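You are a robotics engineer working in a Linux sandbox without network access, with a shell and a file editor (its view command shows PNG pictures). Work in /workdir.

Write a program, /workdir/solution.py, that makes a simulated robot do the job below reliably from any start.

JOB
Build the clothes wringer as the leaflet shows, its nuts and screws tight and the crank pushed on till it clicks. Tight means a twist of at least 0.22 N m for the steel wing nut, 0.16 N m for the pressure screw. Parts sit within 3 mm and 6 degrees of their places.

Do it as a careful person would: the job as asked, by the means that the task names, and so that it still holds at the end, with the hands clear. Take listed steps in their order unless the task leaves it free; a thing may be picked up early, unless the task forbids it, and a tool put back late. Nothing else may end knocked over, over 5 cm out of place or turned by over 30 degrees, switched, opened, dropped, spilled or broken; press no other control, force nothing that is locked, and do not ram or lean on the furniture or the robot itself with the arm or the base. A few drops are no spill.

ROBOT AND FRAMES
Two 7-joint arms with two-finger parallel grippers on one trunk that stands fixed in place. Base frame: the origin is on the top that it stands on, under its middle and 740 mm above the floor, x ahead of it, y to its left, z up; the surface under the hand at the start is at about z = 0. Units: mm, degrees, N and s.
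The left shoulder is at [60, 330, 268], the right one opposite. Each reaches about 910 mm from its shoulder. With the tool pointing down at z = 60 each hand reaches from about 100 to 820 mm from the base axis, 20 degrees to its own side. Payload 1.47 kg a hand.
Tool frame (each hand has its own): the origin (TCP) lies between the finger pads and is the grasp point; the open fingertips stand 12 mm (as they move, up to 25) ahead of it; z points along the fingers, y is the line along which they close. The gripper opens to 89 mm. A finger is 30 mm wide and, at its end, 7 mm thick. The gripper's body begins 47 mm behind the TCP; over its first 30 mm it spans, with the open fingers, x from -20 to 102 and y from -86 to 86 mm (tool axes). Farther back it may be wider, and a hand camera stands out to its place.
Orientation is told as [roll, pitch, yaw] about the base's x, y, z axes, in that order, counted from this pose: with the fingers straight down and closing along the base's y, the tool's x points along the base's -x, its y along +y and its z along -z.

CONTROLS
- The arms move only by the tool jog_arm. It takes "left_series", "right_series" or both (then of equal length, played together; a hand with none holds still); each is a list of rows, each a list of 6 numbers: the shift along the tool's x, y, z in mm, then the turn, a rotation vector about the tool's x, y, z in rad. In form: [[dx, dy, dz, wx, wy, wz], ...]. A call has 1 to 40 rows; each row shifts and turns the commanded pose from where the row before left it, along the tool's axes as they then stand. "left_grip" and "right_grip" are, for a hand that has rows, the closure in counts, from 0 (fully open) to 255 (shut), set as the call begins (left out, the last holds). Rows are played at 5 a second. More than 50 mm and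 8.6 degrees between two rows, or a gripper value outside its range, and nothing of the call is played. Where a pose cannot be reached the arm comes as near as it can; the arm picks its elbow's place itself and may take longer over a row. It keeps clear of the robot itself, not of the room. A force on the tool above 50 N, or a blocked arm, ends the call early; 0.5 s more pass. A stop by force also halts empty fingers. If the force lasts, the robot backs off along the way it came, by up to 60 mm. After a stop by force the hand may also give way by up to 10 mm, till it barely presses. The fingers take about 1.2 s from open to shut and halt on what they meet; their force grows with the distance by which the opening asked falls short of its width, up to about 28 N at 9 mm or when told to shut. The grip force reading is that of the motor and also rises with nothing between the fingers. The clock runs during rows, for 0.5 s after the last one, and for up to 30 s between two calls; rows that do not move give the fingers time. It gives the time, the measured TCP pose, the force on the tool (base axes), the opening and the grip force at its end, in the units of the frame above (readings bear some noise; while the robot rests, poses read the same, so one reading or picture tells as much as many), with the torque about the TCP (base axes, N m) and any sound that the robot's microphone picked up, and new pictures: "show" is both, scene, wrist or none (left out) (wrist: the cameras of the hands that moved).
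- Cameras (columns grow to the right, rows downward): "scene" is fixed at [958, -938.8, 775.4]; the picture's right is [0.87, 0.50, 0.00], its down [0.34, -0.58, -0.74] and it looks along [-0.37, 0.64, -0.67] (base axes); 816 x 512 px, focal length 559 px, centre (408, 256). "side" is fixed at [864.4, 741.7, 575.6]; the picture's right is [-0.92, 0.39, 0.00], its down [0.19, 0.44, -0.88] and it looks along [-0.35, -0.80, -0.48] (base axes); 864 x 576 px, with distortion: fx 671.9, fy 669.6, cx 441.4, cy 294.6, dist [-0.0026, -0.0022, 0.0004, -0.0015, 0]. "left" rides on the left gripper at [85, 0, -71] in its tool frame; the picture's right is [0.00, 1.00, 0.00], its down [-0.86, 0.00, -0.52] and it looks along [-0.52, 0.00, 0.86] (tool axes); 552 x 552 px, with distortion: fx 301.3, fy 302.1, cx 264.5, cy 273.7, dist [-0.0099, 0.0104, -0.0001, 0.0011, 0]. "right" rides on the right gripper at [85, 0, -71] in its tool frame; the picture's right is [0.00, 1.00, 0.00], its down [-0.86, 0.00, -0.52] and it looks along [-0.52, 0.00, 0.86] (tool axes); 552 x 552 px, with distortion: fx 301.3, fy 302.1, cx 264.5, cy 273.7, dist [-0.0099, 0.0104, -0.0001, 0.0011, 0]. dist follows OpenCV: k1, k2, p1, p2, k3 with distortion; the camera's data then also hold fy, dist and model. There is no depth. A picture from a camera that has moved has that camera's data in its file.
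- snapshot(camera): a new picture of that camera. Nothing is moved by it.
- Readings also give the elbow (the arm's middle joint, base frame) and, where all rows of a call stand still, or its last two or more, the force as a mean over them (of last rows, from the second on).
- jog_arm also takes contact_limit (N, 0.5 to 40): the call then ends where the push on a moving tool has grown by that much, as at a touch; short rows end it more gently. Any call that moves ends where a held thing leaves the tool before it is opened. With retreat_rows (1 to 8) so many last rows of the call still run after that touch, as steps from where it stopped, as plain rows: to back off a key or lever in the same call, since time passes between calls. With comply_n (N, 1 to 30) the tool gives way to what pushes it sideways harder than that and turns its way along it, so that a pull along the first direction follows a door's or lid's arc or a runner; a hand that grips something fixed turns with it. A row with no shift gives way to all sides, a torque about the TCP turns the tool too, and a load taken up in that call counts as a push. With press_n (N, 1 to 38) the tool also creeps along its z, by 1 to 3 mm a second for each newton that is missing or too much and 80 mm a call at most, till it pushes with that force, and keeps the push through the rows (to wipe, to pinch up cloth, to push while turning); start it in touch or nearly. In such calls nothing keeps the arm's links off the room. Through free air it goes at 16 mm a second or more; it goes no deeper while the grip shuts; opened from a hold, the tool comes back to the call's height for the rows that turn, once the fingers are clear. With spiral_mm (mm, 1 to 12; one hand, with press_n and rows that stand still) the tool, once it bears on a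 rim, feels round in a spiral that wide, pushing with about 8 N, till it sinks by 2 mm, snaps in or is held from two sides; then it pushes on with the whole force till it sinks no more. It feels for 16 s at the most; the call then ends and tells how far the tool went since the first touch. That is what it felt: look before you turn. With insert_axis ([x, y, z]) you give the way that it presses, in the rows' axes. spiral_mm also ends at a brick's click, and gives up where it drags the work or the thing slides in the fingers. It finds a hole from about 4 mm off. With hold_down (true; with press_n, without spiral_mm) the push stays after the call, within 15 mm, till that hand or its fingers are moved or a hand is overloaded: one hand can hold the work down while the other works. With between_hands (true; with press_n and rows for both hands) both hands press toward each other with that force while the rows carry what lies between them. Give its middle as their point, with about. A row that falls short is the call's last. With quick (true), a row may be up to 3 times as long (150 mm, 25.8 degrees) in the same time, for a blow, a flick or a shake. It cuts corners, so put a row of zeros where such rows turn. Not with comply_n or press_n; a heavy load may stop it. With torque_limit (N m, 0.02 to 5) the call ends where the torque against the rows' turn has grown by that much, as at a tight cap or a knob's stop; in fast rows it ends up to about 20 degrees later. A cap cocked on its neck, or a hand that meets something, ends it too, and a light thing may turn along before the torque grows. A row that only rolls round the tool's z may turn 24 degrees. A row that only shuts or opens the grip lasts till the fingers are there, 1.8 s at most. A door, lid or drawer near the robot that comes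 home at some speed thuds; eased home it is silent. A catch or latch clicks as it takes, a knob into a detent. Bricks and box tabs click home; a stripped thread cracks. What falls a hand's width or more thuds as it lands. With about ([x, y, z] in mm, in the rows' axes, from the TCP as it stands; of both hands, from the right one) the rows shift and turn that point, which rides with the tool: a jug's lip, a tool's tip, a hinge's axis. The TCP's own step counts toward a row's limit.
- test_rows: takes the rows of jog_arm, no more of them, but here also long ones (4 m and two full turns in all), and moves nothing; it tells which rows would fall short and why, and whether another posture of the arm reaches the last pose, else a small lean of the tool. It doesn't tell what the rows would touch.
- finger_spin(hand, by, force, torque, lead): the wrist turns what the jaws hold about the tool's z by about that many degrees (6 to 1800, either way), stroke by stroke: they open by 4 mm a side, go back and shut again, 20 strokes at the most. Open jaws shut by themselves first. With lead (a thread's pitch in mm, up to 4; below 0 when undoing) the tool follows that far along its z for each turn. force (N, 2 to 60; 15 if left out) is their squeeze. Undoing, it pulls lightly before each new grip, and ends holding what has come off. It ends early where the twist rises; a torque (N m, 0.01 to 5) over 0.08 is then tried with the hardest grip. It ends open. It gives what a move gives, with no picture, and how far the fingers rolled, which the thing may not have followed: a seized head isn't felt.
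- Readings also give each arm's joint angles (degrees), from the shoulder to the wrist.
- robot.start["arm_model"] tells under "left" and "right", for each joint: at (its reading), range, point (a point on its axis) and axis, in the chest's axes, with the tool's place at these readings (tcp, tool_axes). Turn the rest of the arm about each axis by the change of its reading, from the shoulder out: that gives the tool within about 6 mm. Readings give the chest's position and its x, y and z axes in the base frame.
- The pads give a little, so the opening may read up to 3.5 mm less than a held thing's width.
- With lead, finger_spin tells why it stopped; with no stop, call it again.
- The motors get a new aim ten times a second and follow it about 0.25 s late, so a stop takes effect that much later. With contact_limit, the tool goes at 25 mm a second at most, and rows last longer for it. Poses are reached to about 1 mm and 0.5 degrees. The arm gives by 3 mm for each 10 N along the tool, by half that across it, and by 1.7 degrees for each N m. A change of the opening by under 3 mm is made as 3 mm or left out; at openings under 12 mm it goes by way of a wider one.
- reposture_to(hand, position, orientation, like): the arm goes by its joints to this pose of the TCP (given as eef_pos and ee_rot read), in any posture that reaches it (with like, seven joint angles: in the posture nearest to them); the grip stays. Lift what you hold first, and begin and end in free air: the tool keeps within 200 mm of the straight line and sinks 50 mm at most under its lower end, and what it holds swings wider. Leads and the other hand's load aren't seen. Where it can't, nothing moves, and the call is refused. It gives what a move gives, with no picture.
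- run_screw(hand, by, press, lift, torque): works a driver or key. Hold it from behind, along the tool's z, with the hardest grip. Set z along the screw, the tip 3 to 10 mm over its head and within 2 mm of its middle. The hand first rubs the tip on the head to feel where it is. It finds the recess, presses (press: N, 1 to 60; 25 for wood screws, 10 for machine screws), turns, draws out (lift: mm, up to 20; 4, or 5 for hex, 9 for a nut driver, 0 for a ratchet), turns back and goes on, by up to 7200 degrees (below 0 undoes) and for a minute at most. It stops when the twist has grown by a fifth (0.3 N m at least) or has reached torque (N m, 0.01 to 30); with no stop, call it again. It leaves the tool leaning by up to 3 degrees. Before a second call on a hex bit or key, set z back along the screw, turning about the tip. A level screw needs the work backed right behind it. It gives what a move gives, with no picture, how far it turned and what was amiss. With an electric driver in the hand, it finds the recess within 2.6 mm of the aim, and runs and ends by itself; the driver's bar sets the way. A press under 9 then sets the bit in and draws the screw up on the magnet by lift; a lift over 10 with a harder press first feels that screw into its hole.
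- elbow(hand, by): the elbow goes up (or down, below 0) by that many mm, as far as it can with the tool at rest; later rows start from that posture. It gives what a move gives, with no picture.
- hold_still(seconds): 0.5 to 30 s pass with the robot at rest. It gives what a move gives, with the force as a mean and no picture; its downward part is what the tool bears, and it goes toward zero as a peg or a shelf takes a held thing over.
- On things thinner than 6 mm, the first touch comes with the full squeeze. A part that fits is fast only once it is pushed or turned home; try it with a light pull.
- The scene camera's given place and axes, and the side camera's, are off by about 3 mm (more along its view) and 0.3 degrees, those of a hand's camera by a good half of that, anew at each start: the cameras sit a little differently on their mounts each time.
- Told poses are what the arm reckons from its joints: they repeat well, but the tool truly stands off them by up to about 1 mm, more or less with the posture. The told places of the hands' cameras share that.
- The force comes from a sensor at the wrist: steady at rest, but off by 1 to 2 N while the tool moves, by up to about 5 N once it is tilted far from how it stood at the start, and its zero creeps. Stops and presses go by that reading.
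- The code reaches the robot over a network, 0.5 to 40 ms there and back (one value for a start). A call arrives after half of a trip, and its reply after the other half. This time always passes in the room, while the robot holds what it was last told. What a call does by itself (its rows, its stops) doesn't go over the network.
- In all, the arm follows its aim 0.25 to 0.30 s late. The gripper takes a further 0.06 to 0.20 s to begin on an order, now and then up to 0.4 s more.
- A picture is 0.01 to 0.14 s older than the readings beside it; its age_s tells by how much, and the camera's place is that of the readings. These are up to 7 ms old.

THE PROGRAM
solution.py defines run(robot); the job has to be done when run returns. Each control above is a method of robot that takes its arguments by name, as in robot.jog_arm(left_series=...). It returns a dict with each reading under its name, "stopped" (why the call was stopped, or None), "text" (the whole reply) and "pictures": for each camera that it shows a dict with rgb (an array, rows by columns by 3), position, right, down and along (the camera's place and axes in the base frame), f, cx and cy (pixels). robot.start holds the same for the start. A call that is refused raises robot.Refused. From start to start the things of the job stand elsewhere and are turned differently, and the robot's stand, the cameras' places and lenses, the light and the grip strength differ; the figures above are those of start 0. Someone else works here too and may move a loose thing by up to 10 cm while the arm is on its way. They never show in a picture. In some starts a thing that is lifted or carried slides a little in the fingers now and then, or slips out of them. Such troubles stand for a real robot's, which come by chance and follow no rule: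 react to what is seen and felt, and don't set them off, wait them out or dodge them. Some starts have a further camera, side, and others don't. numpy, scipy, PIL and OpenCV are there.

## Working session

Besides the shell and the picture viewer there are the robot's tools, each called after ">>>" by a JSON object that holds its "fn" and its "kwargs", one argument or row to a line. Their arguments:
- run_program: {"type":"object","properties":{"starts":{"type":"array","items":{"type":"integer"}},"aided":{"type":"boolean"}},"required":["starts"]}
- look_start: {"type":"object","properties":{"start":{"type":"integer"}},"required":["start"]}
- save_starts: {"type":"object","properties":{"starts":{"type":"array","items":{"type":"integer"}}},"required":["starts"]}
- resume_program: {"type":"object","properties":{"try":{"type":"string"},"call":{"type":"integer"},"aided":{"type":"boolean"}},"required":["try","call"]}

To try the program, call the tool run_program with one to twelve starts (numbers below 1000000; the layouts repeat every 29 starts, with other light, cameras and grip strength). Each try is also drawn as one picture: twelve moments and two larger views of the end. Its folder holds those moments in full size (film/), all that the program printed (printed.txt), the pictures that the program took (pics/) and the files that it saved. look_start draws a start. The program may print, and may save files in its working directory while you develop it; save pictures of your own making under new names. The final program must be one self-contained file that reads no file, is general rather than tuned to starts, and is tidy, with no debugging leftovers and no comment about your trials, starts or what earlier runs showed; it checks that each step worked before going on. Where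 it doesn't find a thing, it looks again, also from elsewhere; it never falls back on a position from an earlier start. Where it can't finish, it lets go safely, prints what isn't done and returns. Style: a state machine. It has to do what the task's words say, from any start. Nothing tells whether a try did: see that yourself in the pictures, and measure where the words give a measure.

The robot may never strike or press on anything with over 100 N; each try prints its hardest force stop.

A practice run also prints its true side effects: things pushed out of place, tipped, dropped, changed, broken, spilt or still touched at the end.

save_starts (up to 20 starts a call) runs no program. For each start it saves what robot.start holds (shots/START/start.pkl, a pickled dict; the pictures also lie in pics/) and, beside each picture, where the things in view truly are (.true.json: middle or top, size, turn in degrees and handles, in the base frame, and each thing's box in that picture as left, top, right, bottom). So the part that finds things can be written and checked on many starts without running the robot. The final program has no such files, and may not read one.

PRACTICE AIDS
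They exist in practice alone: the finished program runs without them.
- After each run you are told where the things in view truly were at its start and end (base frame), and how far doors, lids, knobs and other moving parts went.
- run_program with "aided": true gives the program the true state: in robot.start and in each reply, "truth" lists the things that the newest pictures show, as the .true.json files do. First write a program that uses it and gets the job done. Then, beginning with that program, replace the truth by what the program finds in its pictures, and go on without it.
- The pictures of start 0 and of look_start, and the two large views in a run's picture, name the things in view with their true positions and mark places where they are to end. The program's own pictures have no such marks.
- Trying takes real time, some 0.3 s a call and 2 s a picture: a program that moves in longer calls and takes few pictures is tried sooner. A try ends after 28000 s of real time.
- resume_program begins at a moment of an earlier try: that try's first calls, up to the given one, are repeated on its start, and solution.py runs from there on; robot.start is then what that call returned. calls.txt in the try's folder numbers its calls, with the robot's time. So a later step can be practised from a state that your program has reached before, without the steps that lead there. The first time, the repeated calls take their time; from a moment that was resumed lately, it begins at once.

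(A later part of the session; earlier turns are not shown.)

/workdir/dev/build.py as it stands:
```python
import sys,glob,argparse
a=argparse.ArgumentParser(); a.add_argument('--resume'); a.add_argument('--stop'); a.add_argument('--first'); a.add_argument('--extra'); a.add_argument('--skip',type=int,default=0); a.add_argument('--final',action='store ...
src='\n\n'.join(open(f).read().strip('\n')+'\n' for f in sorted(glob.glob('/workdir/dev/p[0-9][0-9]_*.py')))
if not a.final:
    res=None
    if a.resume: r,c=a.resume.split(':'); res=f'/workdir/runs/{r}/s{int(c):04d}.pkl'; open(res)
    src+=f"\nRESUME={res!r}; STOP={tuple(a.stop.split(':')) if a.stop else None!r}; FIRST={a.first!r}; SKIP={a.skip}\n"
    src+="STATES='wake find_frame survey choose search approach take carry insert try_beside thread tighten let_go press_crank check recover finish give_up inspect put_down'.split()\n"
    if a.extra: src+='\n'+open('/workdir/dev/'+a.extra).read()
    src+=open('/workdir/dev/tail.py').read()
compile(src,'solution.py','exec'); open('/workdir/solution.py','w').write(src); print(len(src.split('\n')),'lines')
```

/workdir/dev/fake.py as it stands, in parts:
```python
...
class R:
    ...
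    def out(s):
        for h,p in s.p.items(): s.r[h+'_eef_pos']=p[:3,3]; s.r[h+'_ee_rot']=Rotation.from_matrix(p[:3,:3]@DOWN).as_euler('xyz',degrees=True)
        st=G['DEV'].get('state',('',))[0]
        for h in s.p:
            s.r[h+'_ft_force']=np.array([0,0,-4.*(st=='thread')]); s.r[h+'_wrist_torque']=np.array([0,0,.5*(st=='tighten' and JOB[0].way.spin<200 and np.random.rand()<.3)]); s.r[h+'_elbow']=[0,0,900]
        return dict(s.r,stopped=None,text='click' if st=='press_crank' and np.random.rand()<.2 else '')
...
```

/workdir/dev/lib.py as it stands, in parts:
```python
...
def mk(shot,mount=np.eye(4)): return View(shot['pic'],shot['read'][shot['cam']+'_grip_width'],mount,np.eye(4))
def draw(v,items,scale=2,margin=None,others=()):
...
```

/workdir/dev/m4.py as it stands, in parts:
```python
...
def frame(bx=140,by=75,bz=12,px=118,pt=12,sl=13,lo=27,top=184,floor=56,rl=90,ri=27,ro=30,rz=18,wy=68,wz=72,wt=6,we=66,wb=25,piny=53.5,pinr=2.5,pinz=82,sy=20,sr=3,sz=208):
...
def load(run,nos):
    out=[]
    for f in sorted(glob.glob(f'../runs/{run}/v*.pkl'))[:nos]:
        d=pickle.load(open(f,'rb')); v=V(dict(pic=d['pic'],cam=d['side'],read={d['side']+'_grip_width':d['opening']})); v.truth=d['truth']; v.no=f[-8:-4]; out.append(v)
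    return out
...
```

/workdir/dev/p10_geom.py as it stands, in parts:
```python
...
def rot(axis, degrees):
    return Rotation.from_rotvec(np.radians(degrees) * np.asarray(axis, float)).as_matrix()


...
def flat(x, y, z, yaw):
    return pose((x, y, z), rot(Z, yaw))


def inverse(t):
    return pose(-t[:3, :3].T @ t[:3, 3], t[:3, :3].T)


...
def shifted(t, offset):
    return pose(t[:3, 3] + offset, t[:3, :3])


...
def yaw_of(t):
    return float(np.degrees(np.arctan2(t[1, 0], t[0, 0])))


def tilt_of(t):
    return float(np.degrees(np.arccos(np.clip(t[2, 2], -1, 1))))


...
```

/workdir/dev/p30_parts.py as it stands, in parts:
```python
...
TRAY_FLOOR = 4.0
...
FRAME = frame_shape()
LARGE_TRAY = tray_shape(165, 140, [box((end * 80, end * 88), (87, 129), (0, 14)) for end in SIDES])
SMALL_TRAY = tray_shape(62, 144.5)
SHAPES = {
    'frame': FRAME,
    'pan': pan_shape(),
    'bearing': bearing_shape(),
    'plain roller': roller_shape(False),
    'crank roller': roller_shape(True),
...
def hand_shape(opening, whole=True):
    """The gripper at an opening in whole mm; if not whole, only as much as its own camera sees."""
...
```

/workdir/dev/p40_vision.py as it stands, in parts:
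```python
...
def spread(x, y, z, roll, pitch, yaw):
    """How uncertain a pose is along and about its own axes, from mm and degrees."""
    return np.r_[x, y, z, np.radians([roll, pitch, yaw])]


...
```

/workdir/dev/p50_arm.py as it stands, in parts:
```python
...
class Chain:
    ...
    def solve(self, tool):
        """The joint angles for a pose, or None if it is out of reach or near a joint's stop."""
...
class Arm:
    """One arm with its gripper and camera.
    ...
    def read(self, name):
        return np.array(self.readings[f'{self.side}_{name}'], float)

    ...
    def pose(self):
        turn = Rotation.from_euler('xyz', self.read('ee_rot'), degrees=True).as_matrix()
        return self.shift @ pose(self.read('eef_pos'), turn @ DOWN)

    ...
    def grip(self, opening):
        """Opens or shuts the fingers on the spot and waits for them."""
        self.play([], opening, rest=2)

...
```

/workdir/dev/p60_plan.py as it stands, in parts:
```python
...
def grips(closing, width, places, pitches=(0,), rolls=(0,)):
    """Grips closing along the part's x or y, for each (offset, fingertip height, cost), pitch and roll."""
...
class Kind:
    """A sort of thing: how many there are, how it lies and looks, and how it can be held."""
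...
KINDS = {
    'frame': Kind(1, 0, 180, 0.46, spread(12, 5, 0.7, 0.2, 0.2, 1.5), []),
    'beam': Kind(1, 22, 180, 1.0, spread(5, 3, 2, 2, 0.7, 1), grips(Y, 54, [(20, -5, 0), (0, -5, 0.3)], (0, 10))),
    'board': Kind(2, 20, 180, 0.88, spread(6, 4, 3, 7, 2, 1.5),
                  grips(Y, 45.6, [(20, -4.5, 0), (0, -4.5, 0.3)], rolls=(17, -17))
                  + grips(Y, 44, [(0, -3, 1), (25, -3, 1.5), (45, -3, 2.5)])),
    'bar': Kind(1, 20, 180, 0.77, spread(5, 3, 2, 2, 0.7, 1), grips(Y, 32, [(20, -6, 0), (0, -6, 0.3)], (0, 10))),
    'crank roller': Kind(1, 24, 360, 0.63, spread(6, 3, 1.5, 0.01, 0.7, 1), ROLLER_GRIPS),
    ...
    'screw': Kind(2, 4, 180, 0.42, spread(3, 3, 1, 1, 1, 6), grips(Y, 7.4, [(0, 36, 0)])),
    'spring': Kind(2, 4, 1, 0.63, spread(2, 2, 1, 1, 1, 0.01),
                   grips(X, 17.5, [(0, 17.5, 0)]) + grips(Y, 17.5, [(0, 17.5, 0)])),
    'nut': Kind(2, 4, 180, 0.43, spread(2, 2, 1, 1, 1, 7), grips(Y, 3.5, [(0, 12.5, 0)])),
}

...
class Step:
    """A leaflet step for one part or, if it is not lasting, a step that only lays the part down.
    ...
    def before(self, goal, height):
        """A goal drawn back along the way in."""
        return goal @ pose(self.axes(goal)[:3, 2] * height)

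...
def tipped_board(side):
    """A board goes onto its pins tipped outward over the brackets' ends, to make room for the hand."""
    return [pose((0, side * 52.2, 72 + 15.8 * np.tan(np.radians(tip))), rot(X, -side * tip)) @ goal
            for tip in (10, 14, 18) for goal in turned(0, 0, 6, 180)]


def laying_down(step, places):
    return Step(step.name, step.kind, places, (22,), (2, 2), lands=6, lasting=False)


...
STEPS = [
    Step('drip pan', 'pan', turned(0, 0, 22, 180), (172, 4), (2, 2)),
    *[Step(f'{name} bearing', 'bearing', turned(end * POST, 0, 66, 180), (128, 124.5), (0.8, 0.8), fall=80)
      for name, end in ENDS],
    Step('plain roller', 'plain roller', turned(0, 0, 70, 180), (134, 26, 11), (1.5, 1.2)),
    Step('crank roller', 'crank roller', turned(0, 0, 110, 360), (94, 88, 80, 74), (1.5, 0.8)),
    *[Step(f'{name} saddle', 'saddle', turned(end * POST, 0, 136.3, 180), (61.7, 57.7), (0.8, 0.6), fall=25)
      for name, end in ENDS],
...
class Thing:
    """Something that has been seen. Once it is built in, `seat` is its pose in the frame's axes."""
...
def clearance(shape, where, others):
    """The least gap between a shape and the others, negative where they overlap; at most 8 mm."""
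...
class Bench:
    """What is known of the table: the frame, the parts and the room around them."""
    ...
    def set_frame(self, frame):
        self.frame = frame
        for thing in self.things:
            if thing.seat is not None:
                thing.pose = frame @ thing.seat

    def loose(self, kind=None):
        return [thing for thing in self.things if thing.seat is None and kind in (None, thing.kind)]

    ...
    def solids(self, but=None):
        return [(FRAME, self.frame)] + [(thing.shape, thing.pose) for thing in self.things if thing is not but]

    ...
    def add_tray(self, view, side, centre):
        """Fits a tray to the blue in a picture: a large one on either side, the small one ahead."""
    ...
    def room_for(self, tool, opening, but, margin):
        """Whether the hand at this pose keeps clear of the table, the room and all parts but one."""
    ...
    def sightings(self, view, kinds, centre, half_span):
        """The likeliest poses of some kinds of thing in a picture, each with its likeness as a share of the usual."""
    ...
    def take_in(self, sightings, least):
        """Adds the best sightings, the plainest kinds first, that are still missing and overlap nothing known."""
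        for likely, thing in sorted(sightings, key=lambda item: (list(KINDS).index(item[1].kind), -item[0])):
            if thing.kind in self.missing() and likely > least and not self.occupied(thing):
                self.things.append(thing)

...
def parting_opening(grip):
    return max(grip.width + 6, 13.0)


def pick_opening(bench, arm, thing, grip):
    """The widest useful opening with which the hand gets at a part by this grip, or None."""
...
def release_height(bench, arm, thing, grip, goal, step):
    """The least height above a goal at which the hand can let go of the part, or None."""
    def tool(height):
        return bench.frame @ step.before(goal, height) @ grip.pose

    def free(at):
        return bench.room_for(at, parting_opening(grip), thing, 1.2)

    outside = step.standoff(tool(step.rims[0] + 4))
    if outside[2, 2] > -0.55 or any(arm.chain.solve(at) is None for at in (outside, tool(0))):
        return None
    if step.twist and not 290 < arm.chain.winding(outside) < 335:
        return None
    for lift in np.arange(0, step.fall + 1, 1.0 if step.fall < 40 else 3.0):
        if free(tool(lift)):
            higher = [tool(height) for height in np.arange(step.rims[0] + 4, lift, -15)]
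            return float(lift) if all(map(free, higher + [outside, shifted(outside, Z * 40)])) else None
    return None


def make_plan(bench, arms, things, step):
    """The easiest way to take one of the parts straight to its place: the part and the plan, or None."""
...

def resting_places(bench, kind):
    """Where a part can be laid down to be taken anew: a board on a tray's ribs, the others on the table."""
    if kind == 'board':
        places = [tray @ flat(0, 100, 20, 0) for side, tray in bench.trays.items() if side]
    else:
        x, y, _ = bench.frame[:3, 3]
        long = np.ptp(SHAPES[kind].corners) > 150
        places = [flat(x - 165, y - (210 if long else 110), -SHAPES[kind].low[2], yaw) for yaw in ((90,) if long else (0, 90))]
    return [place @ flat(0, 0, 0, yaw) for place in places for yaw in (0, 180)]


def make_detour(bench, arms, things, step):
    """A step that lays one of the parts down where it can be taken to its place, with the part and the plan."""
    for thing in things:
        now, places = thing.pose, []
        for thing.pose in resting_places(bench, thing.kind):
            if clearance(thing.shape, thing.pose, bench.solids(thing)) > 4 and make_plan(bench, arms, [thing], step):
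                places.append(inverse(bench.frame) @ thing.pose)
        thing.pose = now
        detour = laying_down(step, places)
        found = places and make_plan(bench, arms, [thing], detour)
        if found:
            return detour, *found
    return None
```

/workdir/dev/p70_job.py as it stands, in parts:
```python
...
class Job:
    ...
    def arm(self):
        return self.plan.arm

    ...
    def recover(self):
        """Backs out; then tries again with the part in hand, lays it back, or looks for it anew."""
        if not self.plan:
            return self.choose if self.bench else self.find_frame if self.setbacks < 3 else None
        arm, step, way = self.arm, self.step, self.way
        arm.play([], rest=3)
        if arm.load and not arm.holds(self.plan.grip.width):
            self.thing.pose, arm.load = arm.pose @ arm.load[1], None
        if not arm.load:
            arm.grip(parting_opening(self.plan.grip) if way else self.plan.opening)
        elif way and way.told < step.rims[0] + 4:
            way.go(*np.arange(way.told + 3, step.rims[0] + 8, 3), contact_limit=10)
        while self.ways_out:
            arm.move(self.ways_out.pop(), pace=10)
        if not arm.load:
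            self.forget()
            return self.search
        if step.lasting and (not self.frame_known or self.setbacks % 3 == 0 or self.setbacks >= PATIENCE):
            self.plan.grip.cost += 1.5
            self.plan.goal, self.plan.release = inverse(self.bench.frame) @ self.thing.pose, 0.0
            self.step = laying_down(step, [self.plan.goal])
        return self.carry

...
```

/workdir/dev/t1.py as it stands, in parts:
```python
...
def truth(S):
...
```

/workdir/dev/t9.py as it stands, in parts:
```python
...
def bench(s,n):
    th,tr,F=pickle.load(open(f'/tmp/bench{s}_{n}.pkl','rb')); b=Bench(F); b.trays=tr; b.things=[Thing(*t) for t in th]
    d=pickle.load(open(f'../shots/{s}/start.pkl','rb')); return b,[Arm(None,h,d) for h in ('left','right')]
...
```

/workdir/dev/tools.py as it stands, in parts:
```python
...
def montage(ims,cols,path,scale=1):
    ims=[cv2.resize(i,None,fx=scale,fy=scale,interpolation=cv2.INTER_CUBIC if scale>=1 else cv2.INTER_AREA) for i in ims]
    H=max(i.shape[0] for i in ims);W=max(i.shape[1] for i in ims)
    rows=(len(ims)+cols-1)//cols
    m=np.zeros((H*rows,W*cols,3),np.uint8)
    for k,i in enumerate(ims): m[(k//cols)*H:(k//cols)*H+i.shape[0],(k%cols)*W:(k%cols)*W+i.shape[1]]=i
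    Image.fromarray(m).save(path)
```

```bash
cd /workdir/dev; python - <<'EOF'
def sub(f, a, b):
    s = open(f).read(); assert s.count(a) == 1, (f, a, s.count(a)); open(f, 'w').write(s.replace(a, b))
sub('p60_plan.py', '''        """Adds the best sightings, the plainest kinds first, that are still missing and overlap nothing known."""
        for likely, thing in sorted(sightings, key=lambda item: (list(KINDS).index(item[1].kind), -item[0])):
''', '''        """Adds the sightings that are still missing and overlap nothing known: clear ones and plain kinds first."""
        for likely, thing in sorted(sightings, key=lambda item: (item[0] < 0.75, list(KINDS).index(item[1].kind), -item[0])):
''')
sub('p60_plan.py', '''    'nut': Kind(2, 4, 180, 0.43, spread(2, 2, 1, 1, 1, 7), grips(Y, 3.5, [(0, 12.5, 0)])),
''', '')
sub('p60_plan.py', '''    'spring': Kind(''', '''    'nut': Kind(2, 4, 180, 0.43, spread(2, 2, 1, 1, 1, 7), grips(Y, 3.5, [(0, 12.5, 0)])),
    'spring': Kind(''')
EOF
cat > t12.py <<'EOF'
from t1 import *
import sys
s=int(sys.argv[1]); th,trays,F=pickle.load(open(f'/tmp/bench{s}_near.pkl','rb')); b=Bench(); b.things=[Thing(*t) for t in th]; b.trays=trays; b.set_frame(F)
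d=pickle.load(open(f'../shots/{s}/start.pkl','rb')); arms=[Arm(None,h,d) for h in ('left','right')]
st=[x for x in STEPS if x.kind=='board'][0]
for t in b.loose('board'):
    print('board',t.pose[:3,3],round(yaw_of(t.pose)),round(tilt_of(t.pose)))
    for g in KINDS['board'].grips[:12]:
        print('  ',g.pose[:3,3],g.pose[:3,2],[pick_opening(b,a,t,g) for a in arms],[round(clearance(hand_shape(52),t.pose@g.pose,[o]),1) for o in [(x.shape,x.pose) for x in b.loose() if x is not t]+[(LARGE_TRAY,w) for k,w in trays.items() if k]if clearance(hand_shape(52),t.pose@g.pose,[o])<3])
for goal in st.goals[::2]:
  for g in KINDS['board'].grips[:12]:
    tl=F@goal@g.pose
    if (goal@g.pose)[1,2]<0: print(round(tilt_of(goal)),g.pose[:3,3],[release_height(b,a,t,g,goal,st) for a in arms],[a.chain.solve(tl) is not None for a in arms],[(k,round(clearance(hand_shape(52),tl,[o]),1)) for k,o in [('frame',(FRAME,F))]+[(x.kind,(x.shape,x.pose)) for x in b.things if x.seat is not None] if clearance(hand_shape(52),tl,[o])<3], b.room_for(tl,52,t,-99))
EOF
OMP_NUM_THREADS=1 python t12.py 23
```

```text
board [536.33 251.42  23.75] 0 1
   [-20.     5.47  17.88] [ 0.   -0.29 -0.96] [None, None] [-3.3]
   [20.    5.47 17.88] [ 0.   -0.29 -0.96] [None, None] [-3.4]
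   [-20.     5.47  17.88] [ 0.   -0.29 -0.96] [None, None] [-3.3]
   [20.    5.47 17.88] [ 0.   -0.29 -0.96] [None, None] [-3.4]
   [-20.    -5.47  17.88] [ 0.    0.29 -0.96] [59.6, 59.6] []
   [20.   -5.47 17.88] [ 0.    0.29 -0.96] [59.6, None] []
   [-20.    -5.47  17.88] [ 0.    0.29 -0.96] [59.6, 59.6] []
   [20.   -5.47 17.88] [ 0.    0.29 -0.96] [59.6, None] []
   [ 0.    5.47 17.88] [ 0.   -0.29 -0.96] [None, None] [-3.3]
   [ 0.    5.47 17.88] [ 0.   -0.29 -0.96] [None, None] [-3.3]
   [ 0.   -5.47 17.88] [ 0.    0.29 -0.96] [59.6, 59.6] []
   [ 0.   -5.47 17.88] [ 0.    0.29 -0.96] [59.6, 59.6] []
board [ 506.77 -584.84   20.54] 176 7
   [-20.     5.47  17.88] [ 0.   -0.29 -0.96] [None, None] [-2.9]
   [20.    5.47 17.88] [ 0.   -0.29 -0.96] [None, None] [-3.1]
   [-20.     5.47  17.88] [ 0.   -0.29 -0.96] [None, None] [-2.9]
   [20.    5.47 17.88] [ 0.   -0.29 -0.96] [None, None] [-3.1]
   [-20.    -5.47  17.88] [ 0.    0.29 -0.96] [None, None] [-0.5]
   [20.   -5.47 17.88] [ 0.    0.29 -0.96] [None, None] [0.1]
   [-20.    -5.47  17.88] [ 0.    0.29 -0.96] [None, None] [-0.5]
   [20.   -5.47 17.88] [ 0.    0.29 -0.96] [None, None] [0.1]
   [ 0.    5.47 17.88] [ 0.   -0.29 -0.96] [None, None] [-3.0]
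   [ 0.    5.47 17.88] [ 0.   -0.29 -0.96] [None, None] [-3.0]
   [ 0.   -5.47 17.88] [ 0.    0.29 -0.96] [None, None] [-0.2]
   [ 0.   -5.47 17.88] [ 0.    0.29 -0.96] [None, None] [-0.2]
10 [-20.     5.47  17.88] [None, None] [True, False] [('bar', -2.6), ('crank roller', 1.8)] True
10 [20.    5.47 17.88] [None, None] [True, False] [('bar', -2.6), ('crank roller', 1.8)] True
10 [-20.     5.47  17.88] [None, None] [False, True] [('bar', -2.6), ('crank roller', 1.8)] True
10 [20.    5.47 17.88] [None, None] [False, True] [('bar', -2.6), ('crank roller', 1.8)] True
10 [ 0.    5.47 17.88] [None, None] [True, False] [('bar', -2.6), ('crank roller', 1.8)] True
10 [ 0.    5.47 17.88] [None, None] [False, True] [('bar', -2.6), ('crank roller', 1.8)] True
14 [-20.     5.47  17.88] [None, None] [True, False] [('beam', 2.0), ('bar', 2.7)] True
14 [20.    5.47 17.88] [None, None] [True, False] [('beam', 2.0), ('bar', 2.7)] True
14 [-20.     5.47  17.88] [None, None] [False, True] [('beam', 2.0), ('bar', 2.7)] True
14 [20.    5.47 17.88] [None, None] [False, True] [('beam', 2.0), ('bar', 2.7)] True
14 [ 0.    5.47 17.88] [None, None] [True, False] [('beam', 2.0), ('bar', 2.7)] True
14 [ 0.    5.47 17.88] [None, None] [False, True] [('beam', 2.0), ('bar', 2.7)] True
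18 [-20.     5.47  17.88] [None, None] [True, False] [] True
18 [20.    5.47 17.88] [None, None] [True, False] [] True
18 [-20.     5.47  17.88] [None, None] [False, True] [] True
18 [20.    5.47 17.88] [None, None] [False, True] [] True
18 [-20.    -5.47  17.88] [None, None] [True, True] [('beam', -13.0), ('bar', -8.6), ('crank roller', -7.5), ('screw', -7.4)] True
18 [20.   -5.47 17.88] [None, None] [True, True] [('beam', -13.0), ('bar', -8.6), ('crank roller', -7.5), ('screw', 0.2)] True
18 [-20.    -5.47  17.88] [None, None] [True, True] [('beam', -13.0), ('bar', -8.6), ('crank roller', -7.5), ('screw', -7.4)] True
18 [20.   -5.47 17.88] [None, None] [True, True] [('beam', -13.0), ('bar', -8.6), ('crank roller', -7.5), ('screw', 0.2)] True
18 [ 0.    5.47 17.88] [None, None] [True, False] [] True
18 [ 0.    5.47 17.88] [None, None] [False, True] [] True
18 [ 0.   -5.47 17.88] [None, None] [True, True] [('beam', -13.0), ('bar', -8.6), ('crank roller', -7.5)] True
18 [ 0.   -5.47 17.88] [None, None] [True, True] [('beam', -13.0), ('bar', -8.6), ('crank roller', -7.5)] True
```

```bash
cd /workdir/dev; cat > t13.py <<'EOF'
from t1 import *
import sys
s=23; th,trays,F=pickle.load(open(f'/tmp/bench{s}_near.pkl','rb')); b=Bench(); b.things=[Thing(*t) for t in th]; b.trays=trays; b.set_frame(F)
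st=[x for x in STEPS if x.kind=='board'][0]
for roll in (17,22,27):
 w=44*np.cos(np.radians(roll))+12*np.sin(np.radians(roll))
 for depth in (-4.5,-2):
  g=[g for g in grips(Y,w,[(0,depth,0)],rolls=(roll,))][0]
  for tip in (10,14,18,22):
    goal=pose((0, 52.2, 72 + 15.8 * np.tan(np.radians(tip))), rot(X, -tip)) @ flat(0,0,6,0)
    out=[]
    for op,h in ((52,0),(46,0),(46,6),(46,10),(46,14)):
        tl=F@st.before(goal,h)@g.pose
        out.append(min([(round(clearance(hand_shape(op),tl,[o]),1),k) for k,o in [('frame',(FRAME,F))]+[(x.kind,(x.shape,x.pose)) for x in b.things if x.seat is not None]]))
    print(roll,depth,tip,round(180-tilt_of(goal@g.pose)),out)
EOF
OMP_NUM_THREADS=1 python t13.py
```

```text
17 -4.5 10 27 [(-2.6, 'bar'), (-1.0, 'bar'), (-1.4, 'bar'), (-3.0, 'beam'), (-3.9, 'beam')]
17 -4.5 14 31 [(2.0, 'beam'), (3.5, 'beam'), (1.7, 'beam'), (0.2, 'beam'), (-1.4, 'beam')]
17 -4.5 18 35 [(4.7, 'crank roller'), (6.5, 'crank roller'), (5.6, 'beam'), (4.4, 'beam'), (2.6, 'beam')]
17 -4.5 22 39 [(8.0, 'bar'), (8.0, 'bar'), (7.7, 'beam'), (7.7, 'beam'), (6.5, 'beam')]
17 -2 10 27 [(-2.3, 'bar'), (-0.8, 'bar'), (-2.2, 'beam'), (-3.9, 'beam'), (-4.2, 'beam')]
17 -2 14 31 [(2.1, 'beam'), (3.7, 'beam'), (1.8, 'beam'), (0.2, 'beam'), (-1.4, 'beam')]
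17 -2 18 35 [(5.3, 'beam'), (6.5, 'crank roller'), (5.2, 'beam'), (3.6, 'beam'), (2.8, 'beam')]
17 -2 22 39 [(8.0, 'bar'), (8.0, 'bar'), (8.0, 'bar'), (8.0, 'bar'), (7.9, 'beam')]
22 -4.5 10 32 [(2.9, 'beam'), (4.8, 'beam'), (2.3, 'beam'), (1.2, 'beam'), (-0.6, 'beam')]
22 -4.5 14 36 [(4.4, 'crank roller'), (6.8, 'crank roller'), (6.2, 'beam'), (5.3, 'beam'), (3.1, 'beam')]
22 -4.5 18 40 [(8.0, 'bar'), (7.6, 'crank roller'), (8.0, 'bar'), (8.0, 'bar'), (7.3, 'beam')]
22 -4.5 22 44 [(8.0, 'bar'), (8.0, 'bar'), (8.0, 'bar'), (8.0, 'bar'), (8.0, 'bar')]
22 -2 10 32 [(3.6, 'beam'), (5.1, 'beam'), (3.0, 'beam'), (1.2, 'beam'), (-0.6, 'beam')]
22 -2 14 36 [(6.6, 'beam'), (6.8, 'crank roller'), (6.3, 'beam'), (4.4, 'beam'), (3.6, 'beam')]
22 -2 18 40 [(8.0, 'bar'), (8.0, 'bar'), (8.0, 'bar'), (8.0, 'bar'), (8.0, 'bar')]
22 -2 22 44 [(8.0, 'bar'), (8.0, 'bar'), (8.0, 'bar'), (8.0, 'bar'), (8.0, 'bar')]
27 -4.5 10 37 [(4.2, 'crank roller'), (7.2, 'crank roller'), (6.8, 'beam'), (6.0, 'beam'), (3.6, 'beam')]
27 -4.5 14 41 [(8.0, 'bar'), (7.4, 'crank roller'), (8.0, 'bar'), (8.0, 'bar'), (8.0, 'bar')]
27 -4.5 18 45 [(8.0, 'bar'), (8.0, 'bar'), (8.0, 'bar'), (8.0, 'bar'), (8.0, 'bar')]
27 -4.5 22 49 [(8.0, 'bar'), (8.0, 'bar'), (8.0, 'bar'), (8.0, 'bar'), (8.0, 'bar')]
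27 -2 10 37 [(6.6, 'crank roller'), (7.2, 'crank roller'), (7.3, 'beam'), (5.2, 'beam'), (4.4, 'beam')]
27 -2 14 41 [(8.0, 'bar'), (8.0, 'bar'), (8.0, 'bar'), (8.0, 'bar'), (8.0, 'bar')]
27 -2 18 45 [(8.0, 'bar'), (8.0, 'bar'), (8.0, 'bar'), (8.0, 'bar'), (8.0, 'bar')]
27 -2 22 49 [(8.0, 'bar'), (8.0, 'bar'), (8.0, 'bar'), (8.0, 'bar'), (8.0, 'bar')]
```

```bash
cd /workdir/dev; python - <<'EOF'
def sub(f, a, b):
    s = open(f).read(); assert s.count(a) == 1, (f, a, s.count(a)); open(f, 'w').write(s.replace(a, b))
sub('p60_plan.py', '''    def free(at):
        return bench.room_for(at, parting_opening(grip), thing, 1.2)
''', '''    def free(at, opening=parting_opening(grip)):
        return bench.room_for(at, opening, thing, 1.2)
''')
sub('p60_plan.py', '''            higher = [tool(height) for height in np.arange(step.rims[0] + 4, lift, -15)]
            return float(lift) if all(map(free, higher + [outside, shifted(outside, Z * 40)])) else None
''', '''            opening = grip.width if step.aslant else parting_opening(grip)
            clear = all(free(tool(height), opening) for height in np.arange(step.rims[0] + 6, lift, -15))
            return float(lift) if clear and free(outside) and free(shifted(outside, Z * 40)) else None
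''')
sub('p60_plan.py', "for tip in (10, 14, 18) for goal", "for tip in (18, 20) for goal")
EOF
cat > t14.py <<'EOF'
from t1 import *
import sys
s=int(sys.argv[1]); kind=sys.argv[2]
S=pickle.load(open(f'../runs/009_start{s}/shots.pkl','rb')); tr=truth(S); F=[T for k,T,_ in tr if k=='frame'][0]
if F[1,0]<0: F=F@flat(0,0,0,180)
vs=[mk(x) for x in S]; b=Bench(); b.set_frame(F); sg=[]
for i,c in ((2,(520,F[1,3]+330)),(3,(520,F[1,3]-330)),(4,(630,F[1,3]))):
    b.add_tray(vs[i],{2:1,3:-1,4:0}[i],c); sg+=b.sightings(vs[i],list(KINDS)[1:],c,200)
b.take_in(sg,.6)
d=pickle.load(open(f'../shots/{s}/start.pkl','rb')); arms=[Arm(None,h,d) for h in ('left','right')]
for t in b.loose(kind):
    print(kind,t.pose[:3,3],round(yaw_of(t.pose)),round(tilt_of(t.pose)))
    for g in KINDS[kind].grips:
        h=hand_shape(int(g.width+6))
        print('  ',g.pose[:3,3],g.pose[:3,2],[pick_opening(b,a,t,g) for a in arms],[(k,round(clearance(h,t.pose@g.pose,[o]),1)) for k,o in [(x.kind,(x.shape,x.pose)) for x in b.loose() if x is not t]+[('tray',(LARGE_TRAY if k else SMALL_TRAY,w)) for k,w in b.trays.items()]if clearance(h,t.pose@g.pose,[o])<3])
i=2 if t.pose[1,3]>F[1,3]+150 else 3 if t.pose[1,3]<F[1,3]-150 else 4
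montage([draw(vs[i],[(x.shape,x.pose) for x in b.loose(kind)],2)],1,'/workdir/pics/m.png')
EOF
OMP_NUM_THREADS=1 python t14.py 7 saddle
```

```text
saddle [ 507.99 -468.41   17.75] 90 0
   [ 0.   15.   16.45] [ 0.  0. -1.] [None, None] []
   [  0.   -15.    16.45] [ 0.  0. -1.] [None, None] []
   [ 0.   15.   16.45] [ 0.  0. -1.] [None, 47.0] []
   [  0.   -15.    16.45] [ 0.  0. -1.] [None, 47.0] []
   [ 0.    9.92 19.13] [ 0.    0.21 -0.98] [None, None] []
   [ 0.   20.08 19.13] [ 0.   -0.21 -0.98] [None, 47.0] []
   [  0.   -20.08  19.13] [ 0.    0.21 -0.98] [None, None] []
   [ 0.   -9.92 19.13] [ 0.   -0.21 -0.98] [None, 47.0] []
   [ 0.    9.92 19.13] [ 0.    0.21 -0.98] [None, 47.0] []
   [ 0.   20.08 19.13] [ 0.   -0.21 -0.98] [None, 47.0] []
   [  0.   -20.08  19.13] [ 0.    0.21 -0.98] [None, 47.0] []
   [ 0.   -9.92 19.13] [ 0.   -0.21 -0.98] [None, 47.0] []
   [ 0.    0.   16.45] [ 0.  0. -1.] [None, None] []
   [ 0.    0.   16.45] [ 0.  0. -1.] [None, 47.0] []
   [ 0.   -5.08 19.13] [ 0.    0.21 -0.98] [None, None] []
   [ 0.    5.08 19.13] [ 0.   -0.21 -0.98] [None, 47.0] []
   [ 0.   -5.08 19.13] [ 0.    0.21 -0.98] [None, 47.0] []
   [ 0.    5.08 19.13] [ 0.   -0.21 -0.98] [None, 47.0] []
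   [ 0.    0.   27.73] [ 0.  0. -1.] [None, None] []
   [ 0.    0.   27.73] [ 0.  0. -1.] [None, 22.0] []
   [ 0.    0.   27.73] [ 0.  0. -1.] [None, 22.0] []
   [ 0.    0.   27.73] [ 0.  0. -1.] [None, 22.0] []
saddle [ 407.91 -455.88   18.01] 161 0
   [ 0.   15.   16.45] [ 0.  0. -1.] [None, None] [('tray', -3.4)]
   [  0.   -15.    16.45] [ 0.  0. -1.] [None, None] [('tray', -2.9)]
   [ 0.   15.   16.45] [ 0.  0. -1.] [None, None] [('tray', -3.4)]
   [  0.   -15.    16.45] [ 0.  0. -1.] [None, None] [('tray', -2.9)]
   [ 0.    9.92 19.13] [ 0.    0.21 -0.98] [None, None] [('tray', -2.7)]
   [ 0.   20.08 19.13] [ 0.   -0.21 -0.98] [None, None] [('tray', -1.6)]
   [  0.   -20.08  19.13] [ 0.    0.21 -0.98] [None, None] [('tray', -0.4)]
   [ 0.   -9.92 19.13] [ 0.   -0.21 -0.98] [None, None] [('tray', -2.9)]
   [ 0.    9.92 19.13] [ 0.    0.21 -0.98] [None, None] [('tray', -2.7)]
   [ 0.   20.08 19.13] [ 0.   -0.21 -0.98] [None, None] [('tray', -1.6)]
   [  0.   -20.08  19.13] [ 0.    0.21 -0.98] [None, None] [('tray', -0.4)]
   [ 0.   -9.92 19.13] [ 0.   -0.21 -0.98] [None, None] [('tray', -2.9)]
   [ 0.    0.   16.45] [ 0.  0. -1.] [None, None] [('tray', -3.4)]
   [ 0.    0.   16.45] [ 0.  0. -1.] [None, None] [('tray', -3.4)]
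   [ 0.   -5.08 19.13] [ 0.    0.21 -0.98] [None, None] [('tray', -2.9)]
   [ 0.    5.08 19.13] [ 0.   -0.21 -0.98] [None, None] [('tray', -3.4)]
   [ 0.   -5.08 19.13] [ 0.    0.21 -0.98] [None, None] [('tray', -2.9)]
   [ 0.    5.08 19.13] [ 0.   -0.21 -0.98] [None, None] [('tray', -3.4)]
   [ 0.    0.   27.73] [ 0.  0. -1.] [None, 22.0] []
   [ 0.    0.   27.73] [ 0.  0. -1.] [None, 22.0] []
   [ 0.    0.   27.73] [ 0.  0. -1.] [None, 22.0] []
   [ 0.    0.   27.73] [ 0.  0. -1.] [None, None] []
```

View /workdir/pics/m.png

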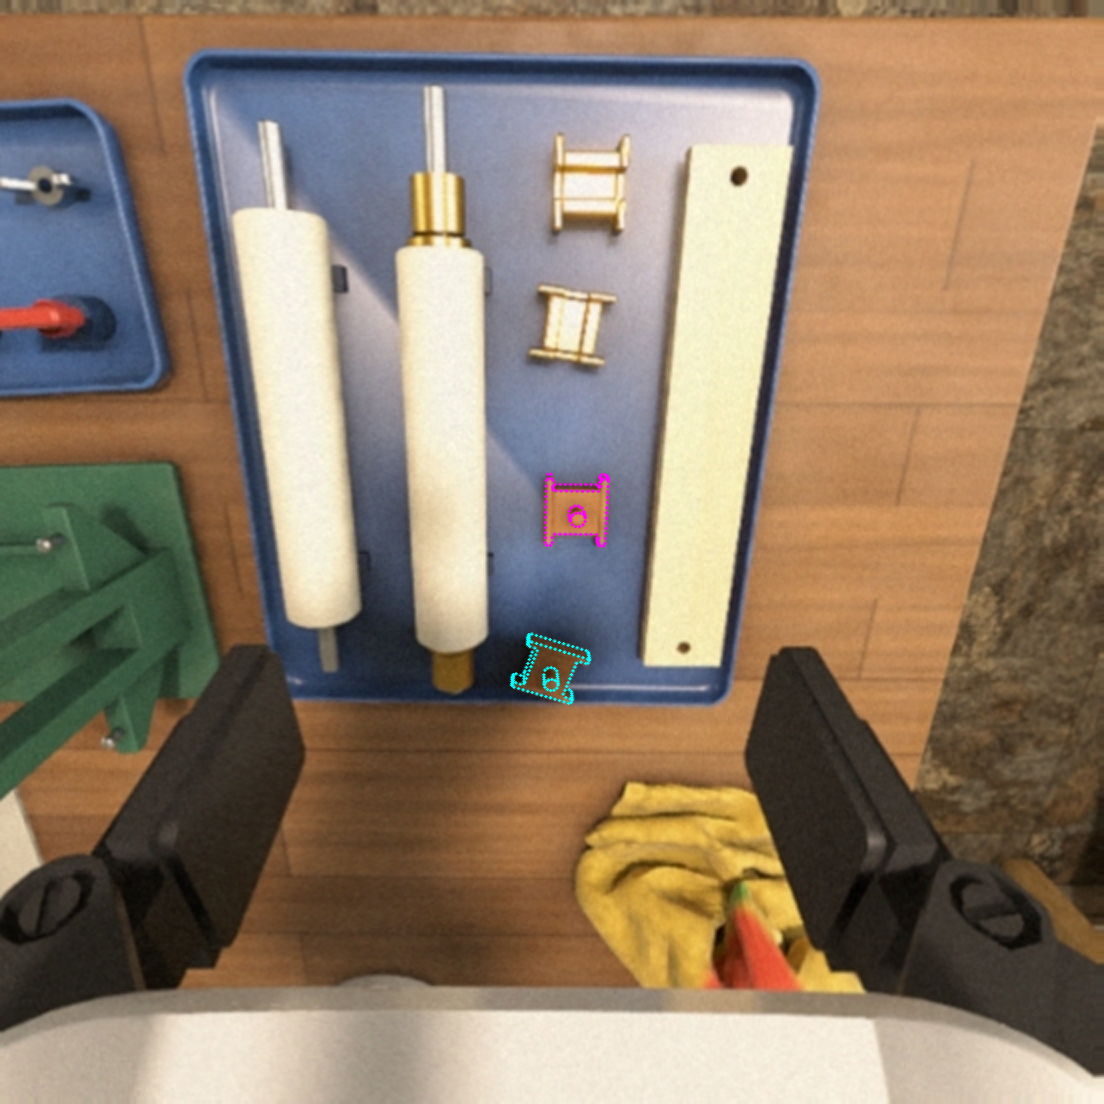

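```bash
cd /workdir/dev; sed -i 's/(0.8, 0.6), fall=25)/(0.8, 0.6), fall=52)/' p60_plan.py; cat > t15.py <<'EOF'
from t1 import *
import sys
for s in map(int,sys.argv[1].split(',')):
  th,trays,F=pickle.load(open(f'/tmp/bench{s}_near.pkl','rb')); b=Bench(); b.things=[]; b.trays=trays; b.set_frame(F)
  d=pickle.load(open(f'../shots/{s}/start.pkl','rb')); arms=[Arm(None,h,d) for h in ('left','right')]
  print(s,F[:3,3])
  for st in [STEPS[i] for i in (0,1,3,5,7,9,10,11,13,15,17)]:
    out=[]
    for p in resting_places(b,st.kind):
        t=Thing(st.kind,p); b.things=[t]; pl=make_plan(b,arms,[t],st); out.append((round(clearance(t.shape,p,b.solids(t)),1),pl and pl[1].arm.side))
    print('  ',st.kind,p[:3,3],out)
EOF
OMP_NUM_THREADS=1 python t15.py 7,23
```

```text
7 [ 455. -113.    0.]
   pan [ 290. -323.   10.] [(8.0, 'left'), (8.0, 'left')]
   bearing [ 290. -223.   10.] [(8.0, 'right'), (8.0, 'right'), (8.0, 'left'), (8.0, 'left')]
   plain roller [ 290. -323.   20.] [(8.0, 'left'), (8.0, 'left')]
   saddle [ 290. -223.   14.] [(8.0, 'right'), (8.0, 'right'), (8.0, 'left'), (8.0, 'left')]
   spring [ 290. -223.    0.] [(8.0, None), (8.0, None), (8.0, None), (8.0, None)]
   bar [ 290. -323.    6.] [(8.0, None), (8.0, None)]
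   beam [ 290. -323.    8.] [(8.0, 'left'), (8.0, 'left')]
   nut [ 290. -223.    0.] [(8.0, None), (8.0, None), (8.0, None), (8.0, None)]
   screw [ 290. -223.    0.] [(8.0, 'left'), (8.0, 'left'), (8.0, 'left'), (8.0, 'left')]
   board [ 546.97 -528.32   20.  ] [(8.0, 'left'), (8.0, 'left'), (8.0, 'right'), (8.0, 'right')]
   crank [ 290. -223.   11.] [(8.0, None), (8.0, None), (8.0, None), (8.0, 'left')]
23 [ 441. -157.    0.]
   pan [ 276. -367.   10.] [(8.0, 'left'), (8.0, 'left')]
   bearing [ 276. -267.   10.] [(8.0, None), (8.0, None), (8.0, None), (8.0, None)]
   plain roller [ 276. -367.   20.] [(8.0, 'left'), (8.0, 'left')]
   saddle [ 276. -267.   14.] [(8.0, None), (8.0, None), (8.0, None), (8.0, None)]
   spring [ 276. -267.    0.] [(8.0, None), (8.0, None), (8.0, None), (8.0, None)]
   bar [ 276. -367.    6.] [(8.0, None), (8.0, None)]
   beam [ 276. -367.    8.] [(8.0, 'left'), (8.0, 'left')]
   nut [ 276. -267.    0.] [(8.0, None), (8.0, None), (8.0, None), (8.0, None)]
   screw [ 276. -267.    0.] [(8.0, None), (8.0, None), (8.0, None), (8.0, None)]
   board [ 506.05 -577.78   20.  ] [(8.0, 'left'), (8.0, 'left'), (8.0, 'right'), (8.0, 'right')]
   crank [ 276. -267.   11.] [(8.0, None), (8.0, None), (8.0, None), (6.2, 'left')]
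```

View /workdir/start0/pics/000_scene.png

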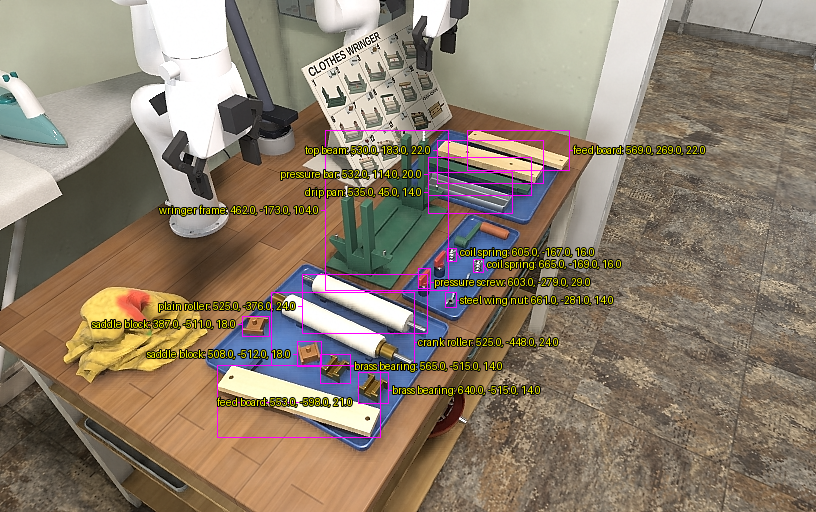

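```bash
cd /workdir/dev; python - <<'EOF'
s = open('p60_plan.py').read()
a = s.index('def resting_places')
s = s[:a] + '''def resting_places(bench, kind):
    """Where a part can be laid down to be taken anew: on a tray's ribs, between them, or on the table."""
    trays, low = [tray for side, tray in sorted(bench.trays.items()) if side], SHAPES[kind].low[2]
    if kind == 'board':
        return [tray @ flat(0, 100, 20, yaw) for tray in trays for yaw in (0, 180)]
    if np.ptp(SHAPES[kind].corners) > 150:
        return [flat(*(bench.frame[:2, 3] - (150, 200)), -low, yaw) for yaw in (90, 270)]
    return [tray @ flat(x, y, TRAY_FLOOR - low, yaw) for tray in trays for y in (38, -40) for x in (0, 45, -45)
            for yaw in (90, 180)]


def make_detour(bench, arms, things, step):
    """A step that lays one of the parts down where it can be taken to its place, with the part and the plan."""
    for thing in things:
        for place in resting_places(bench, thing.kind):
            if clearance(thing.shape, place, bench.solids(thing)) > 5:
                detour = laying_down(step, inverse(bench.frame) @ place)
                found, now, thing.pose = make_plan(bench, arms, [thing], detour), thing.pose, place
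                helps = found and make_plan(bench, arms, [thing], step)
                thing.pose = now
                if helps:
                    return detour, *found
    return None
'''
s = s.replace('''def laying_down(step, places):
    return Step(step.name, step.kind, places, (22,)''', '''def laying_down(step, place):
    return Step(step.name, step.kind, [place], (22,)''')
s = s.replace("grips(Y, 32, [(20, -6, 0), (0, -6, 0.3)], (0, 10))", "grips(Y, 32, [(20, -6, 0), (0, -6, 0.3), (0, -3, 1.5)], (0, 10))")
open('p60_plan.py', 'w').write(s)
s = open('p70_job.py').read()
s = s.replace("laying_down(step, [self.plan.goal])", "laying_down(step, self.plan.goal)")
open('p70_job.py', 'w').write(s)
EOF
python build.py; for p in "7 23" "1 5" "6 10" "14 15" "22"; do for s in $p; do OMP_NUM_THREADS=1 timeout 250 python fake.py $s & done; wait; done; for s in 7 23 1 5 6 10 14 15 22; do echo == $s; grep -E 'approach: (near|far|crank \()|False|Setback|Not done|Error|File|line' /tmp/fake_start$s/log.txt | sed 's/np.float64//; s/array//' | cut -c1-150; done
```

```text
1886 lines
END ('finish', 'right wing nut') calls 731 t 1456.1000000001532 real 24
END ('finish', 'right wing nut') calls 967 t 2017.000000000254 real 37
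END ('finish', 'right wing nut') calls 495 t 926.0000000000589 real 33
END ('finish', 'right wing nut') calls 1203 t 2534.0999999999067 real 34
END ('finish', 'right wing nut') calls 1202 t 2554.799999999894 real 29
END ('finish', 'right wing nut') calls 731 t 1448.7000000001522 real 32
END ('finish', 'right wing nut') calls 1201 t 2546.0999999999026 real 32
END ('finish', 'right wing nut') calls 1202 t 2528.5999999999112 real 32
END ('finish', 'right wing nut') calls 1889 t 4081.89999999881 real 24
== 7
Setback: the right wing nut does not come tight
Setback: the right wing nut does not come tight
Setback: the right wing nut does not come tight
Not done: right wing nut, left wing nut, right pressure screw, left pressure screw, near feed board, far feed board, crank
== 23
Setback: the right wing nut does not come tight
Setback: the right wing nut does not come tight
Not done: right wing nut, left wing nut, right pressure screw, left pressure screw, near feed board, far feed board, crank
== 1
Setback: the right wing nut does not come tight
Not done: right wing nut, left wing nut, right pressure screw, left pressure screw, near feed board, far feed board, crank
== 5
Setback: the right wing nut does not come tight
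Setback: the right wing nut does not come tight
Setback: the right wing nut does not come tight
Setback: the right wing nut does not come tight
Not done: right wing nut, left wing nut, right pressure screw, left pressure screw, near feed board, far feed board, crank
== 6
Setback: the right wing nut does not come tight
Setback: the right wing nut does not come tight
Not done: right wing nut, left wing nut, right pressure screw, left pressure screw, near feed board, far feed board, crank
== 10
Setback: the right wing nut does not come tight
Setback: the right wing nut does not come tight
Setback: the right wing nut does not come tight
Setback: the right wing nut does not come tight
Not done: right wing nut, left wing nut, right pressure screw, left pressure screw, near feed board, far feed board, crank
== 14
Setback: the right wing nut does not come tight
Setback: the right wing nut does not come tight
Setback: the right wing nut does not come tight
Setback: the right wing nut does not come tight
Not done: right wing nut, left wing nut, right pressure screw, left pressure screw, near feed board, far feed board, crank
== 15
Setback: the right wing nut does not come tight
Setback: the right wing nut does not come tight
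Setback: the right wing nut does not come tight
Setback: the right wing nut does not come tight
Not done: right wing nut, left wing nut, right pressure screw, left pressure screw, near feed board, far feed board, crank
== 22
Setback: the right wing nut does not come tight
Setback: the right wing nut does not come tight
Setback: the right wing nut does not come tight
Setback: the right wing nut does not come tight
Setback: the right wing nut does not come tight
Setback: the right wing nut does not come tight
Setback: the right wing nut does not come tight
Not done: right wing nut, left wing nut, right pressure screw, left pressure screw, near feed board, far feed board, crank
```

```bash
cd /workdir/dev; sed -i 's/ and JOB\[0\].way.spin<200 and np.random.rand()<.3/ and np.random.rand()<.15/' fake.py; for p in "7 23" "1 5" "6 10" "14 15" "22"; do for s in $p; do OMP_NUM_THREADS=1 timeout 250 python fake.py $s & done; wait; done; for s in 7 23 1 5 6 10 14 15 22; do echo == $s; grep -E 'approach: (near|far|crank \()|False|Setback|Not done|Error|File|line' /tmp/fake_start$s/log.txt | sed 's/np.float64//; s/array//' | cut -c1-150; done
```

```text
END ('finish', None) calls 596 t 1057.8000000000802 real 22
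END ('finish', None) calls 584 t 1041.4000000000772 real 24
END ('finish', None) calls 525 t 897.1000000000516 real 23
END ('finish', None) calls 509 t 881.30000000005 real 23
END ('finish', None) calls 533 t 924.7000000000575 real 24
END ('finish', None) calls 479 t 808.1000000000367 real 24
END ('finish', None) calls 504 t 866.2000000000471 real 24
END ('finish', None) calls 430 t 690.7000000000161 real 24
END ('finish', None) calls 584 t 1032.4000000000765 real 23
== 7
[477 t=858 r=22] approach: near feed board ('left', ([20.  ,  5.47, 17.88]), (0.0), 59.6, 0.0, True, 18)
[496 t=887 r=23] approach: far feed board ('right', ([ 0. ,  0. , 20.4]), 1.0, 58.0, 0.0, False, 0)
[517 t=921 r=23] approach: far feed board ('right', ([ 0.  , -5.47, 17.88]), 0.3, 59.6, 0.0, True, 18)
[535 t=949 r=24] approach: crank ('right', ([ 0.  , 18.72, 22.1 ]), 1.1, 24.0, 0.0, True, 74)
== 23
[498 t=898 r=21] approach: near feed board ('left', ([-20.  ,  -5.47,  17.88]), (0.0), 59.6, 0.0, True, 18)
[517 t=927 r=22] approach: far feed board ('right', ([ 0. ,  0. , 20.4]), 1.0, 58.0, 0.0, False, 0)
[538 t=957 r=22] approach: far feed board ('right', ([20.  , -5.47, 17.88]), (0.0), 59.6, 0.0, True, 18)
[556 t=981 r=22] approach: crank ('right', ([ 0.  , 18.72, 22.1 ]), 1.1, 24.0, 0.0, True, 82)
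== 1
[423 t=723 r=22] approach: near feed board ('right', ([20.  ,  5.47, 17.88]), (0.6), 59.6, 0.0, True, 18)
[441 t=750 r=23] approach: far feed board ('left', ([20.  , -5.47, 17.88]), (0.6), 59.6, 0.0, False, 0)
[462 t=780 r=23] approach: far feed board ('right', ([-20.  ,  -5.47,  17.88]), (0.0), 59.6, 0.0, True, 18)
[481 t=811 r=23] approach: crank ('right', ([ 0.  , 18.72, 22.1 ]), 1.1, 24.0, 0.0, True, 82)
== 5
[435 t=750 r=23] approach: near feed board ('left', ([-20.  ,  -5.47,  17.88]), (0.0), 59.6, 0.0, True, 18)
[454 t=779 r=23] approach: far feed board ('right', ([20.  ,  5.47, 17.88]), (0.0), 59.6, 0.0, True, 18)
[473 t=808 r=23] approach: crank ('right', ([ 0.  , 18.72, 22.1 ]), 1.1, 24.0, 0.0, True, 82)
== 6
[459 t=797 r=23] approach: near feed board ('left', ([ 0.  ,  5.47, 17.88]), 0.3, 51.6, 0.0, True, 18)
[478 t=825 r=24] approach: far feed board ('right', ([-20.  ,   5.47,  17.88]), (0.0), 59.6, 0.0, True, 18)
[497 t=855 r=24] approach: crank ('right', ([ 0.  , 18.72, 22.1 ]), 1.1, 24.0, 0.0, True, 82)
== 10
[407 t=681 r=24] approach: near feed board ('left', ([-20.  ,  -5.47,  17.88]), (0.0), 59.6, 0.0, True, 18)
[426 t=709 r=24] approach: far feed board ('right', ([20.  ,  5.47, 17.88]), (0.0), 59.6, 0.0, True, 18)
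[445 t=738 r=24] approach: crank ('right', ([ 0.  , 18.72, 22.1 ]), 1.1, 24.0, 0.0, True, 82)
== 14
[433 t=740 r=24] approach: near feed board ('left', ([20.  ,  5.47, 17.88]), (0.0), 59.6, 0.0, True, 18)
[452 t=769 r=24] approach: far feed board ('right', ([20.  ,  5.47, 17.88]), (0.0), 59.6, 0.0, True, 18)
[471 t=798 r=24] approach: crank ('right', ([ 0.  , 18.72, 22.1 ]), 1.1, 24.0, 0.0, True, 82)
== 15
[361 t=570 r=24] approach: near feed board ('left', ([ 0.  , -5.47, 17.88]), 0.3, 59.6, 0.0, True, 18)
[380 t=599 r=24] approach: far feed board ('right', ([-20.  ,   5.47,  17.88]), (0.0), 59.6, 0.0, True, 18)
[399 t=629 r=24] approach: crank ('right', ([ 0.  , 18.72, 22.1 ]), 1.1, 24.0, 0.0, True, 74)
== 22
[495 t=880 r=22] approach: near feed board ('left', ([20.  ,  5.47, 17.88]), (0.0), 59.6, 0.0, True, 18)
[514 t=909 r=23] approach: far feed board ('right', ([ 0. ,  0. , 20.4]), 1.0, 58.0, 0.0, False, 0)
[535 t=943 r=23] approach: far feed board ('right', ([20.  , -5.47, 17.88]), (0.0), 59.6, 0.0, True, 18)
[553 t=971 r=23] approach: crank ('right', ([ 0.  , 18.72, 22.1 ]), 1.1, 24.0, 0.0, True, 82)
```

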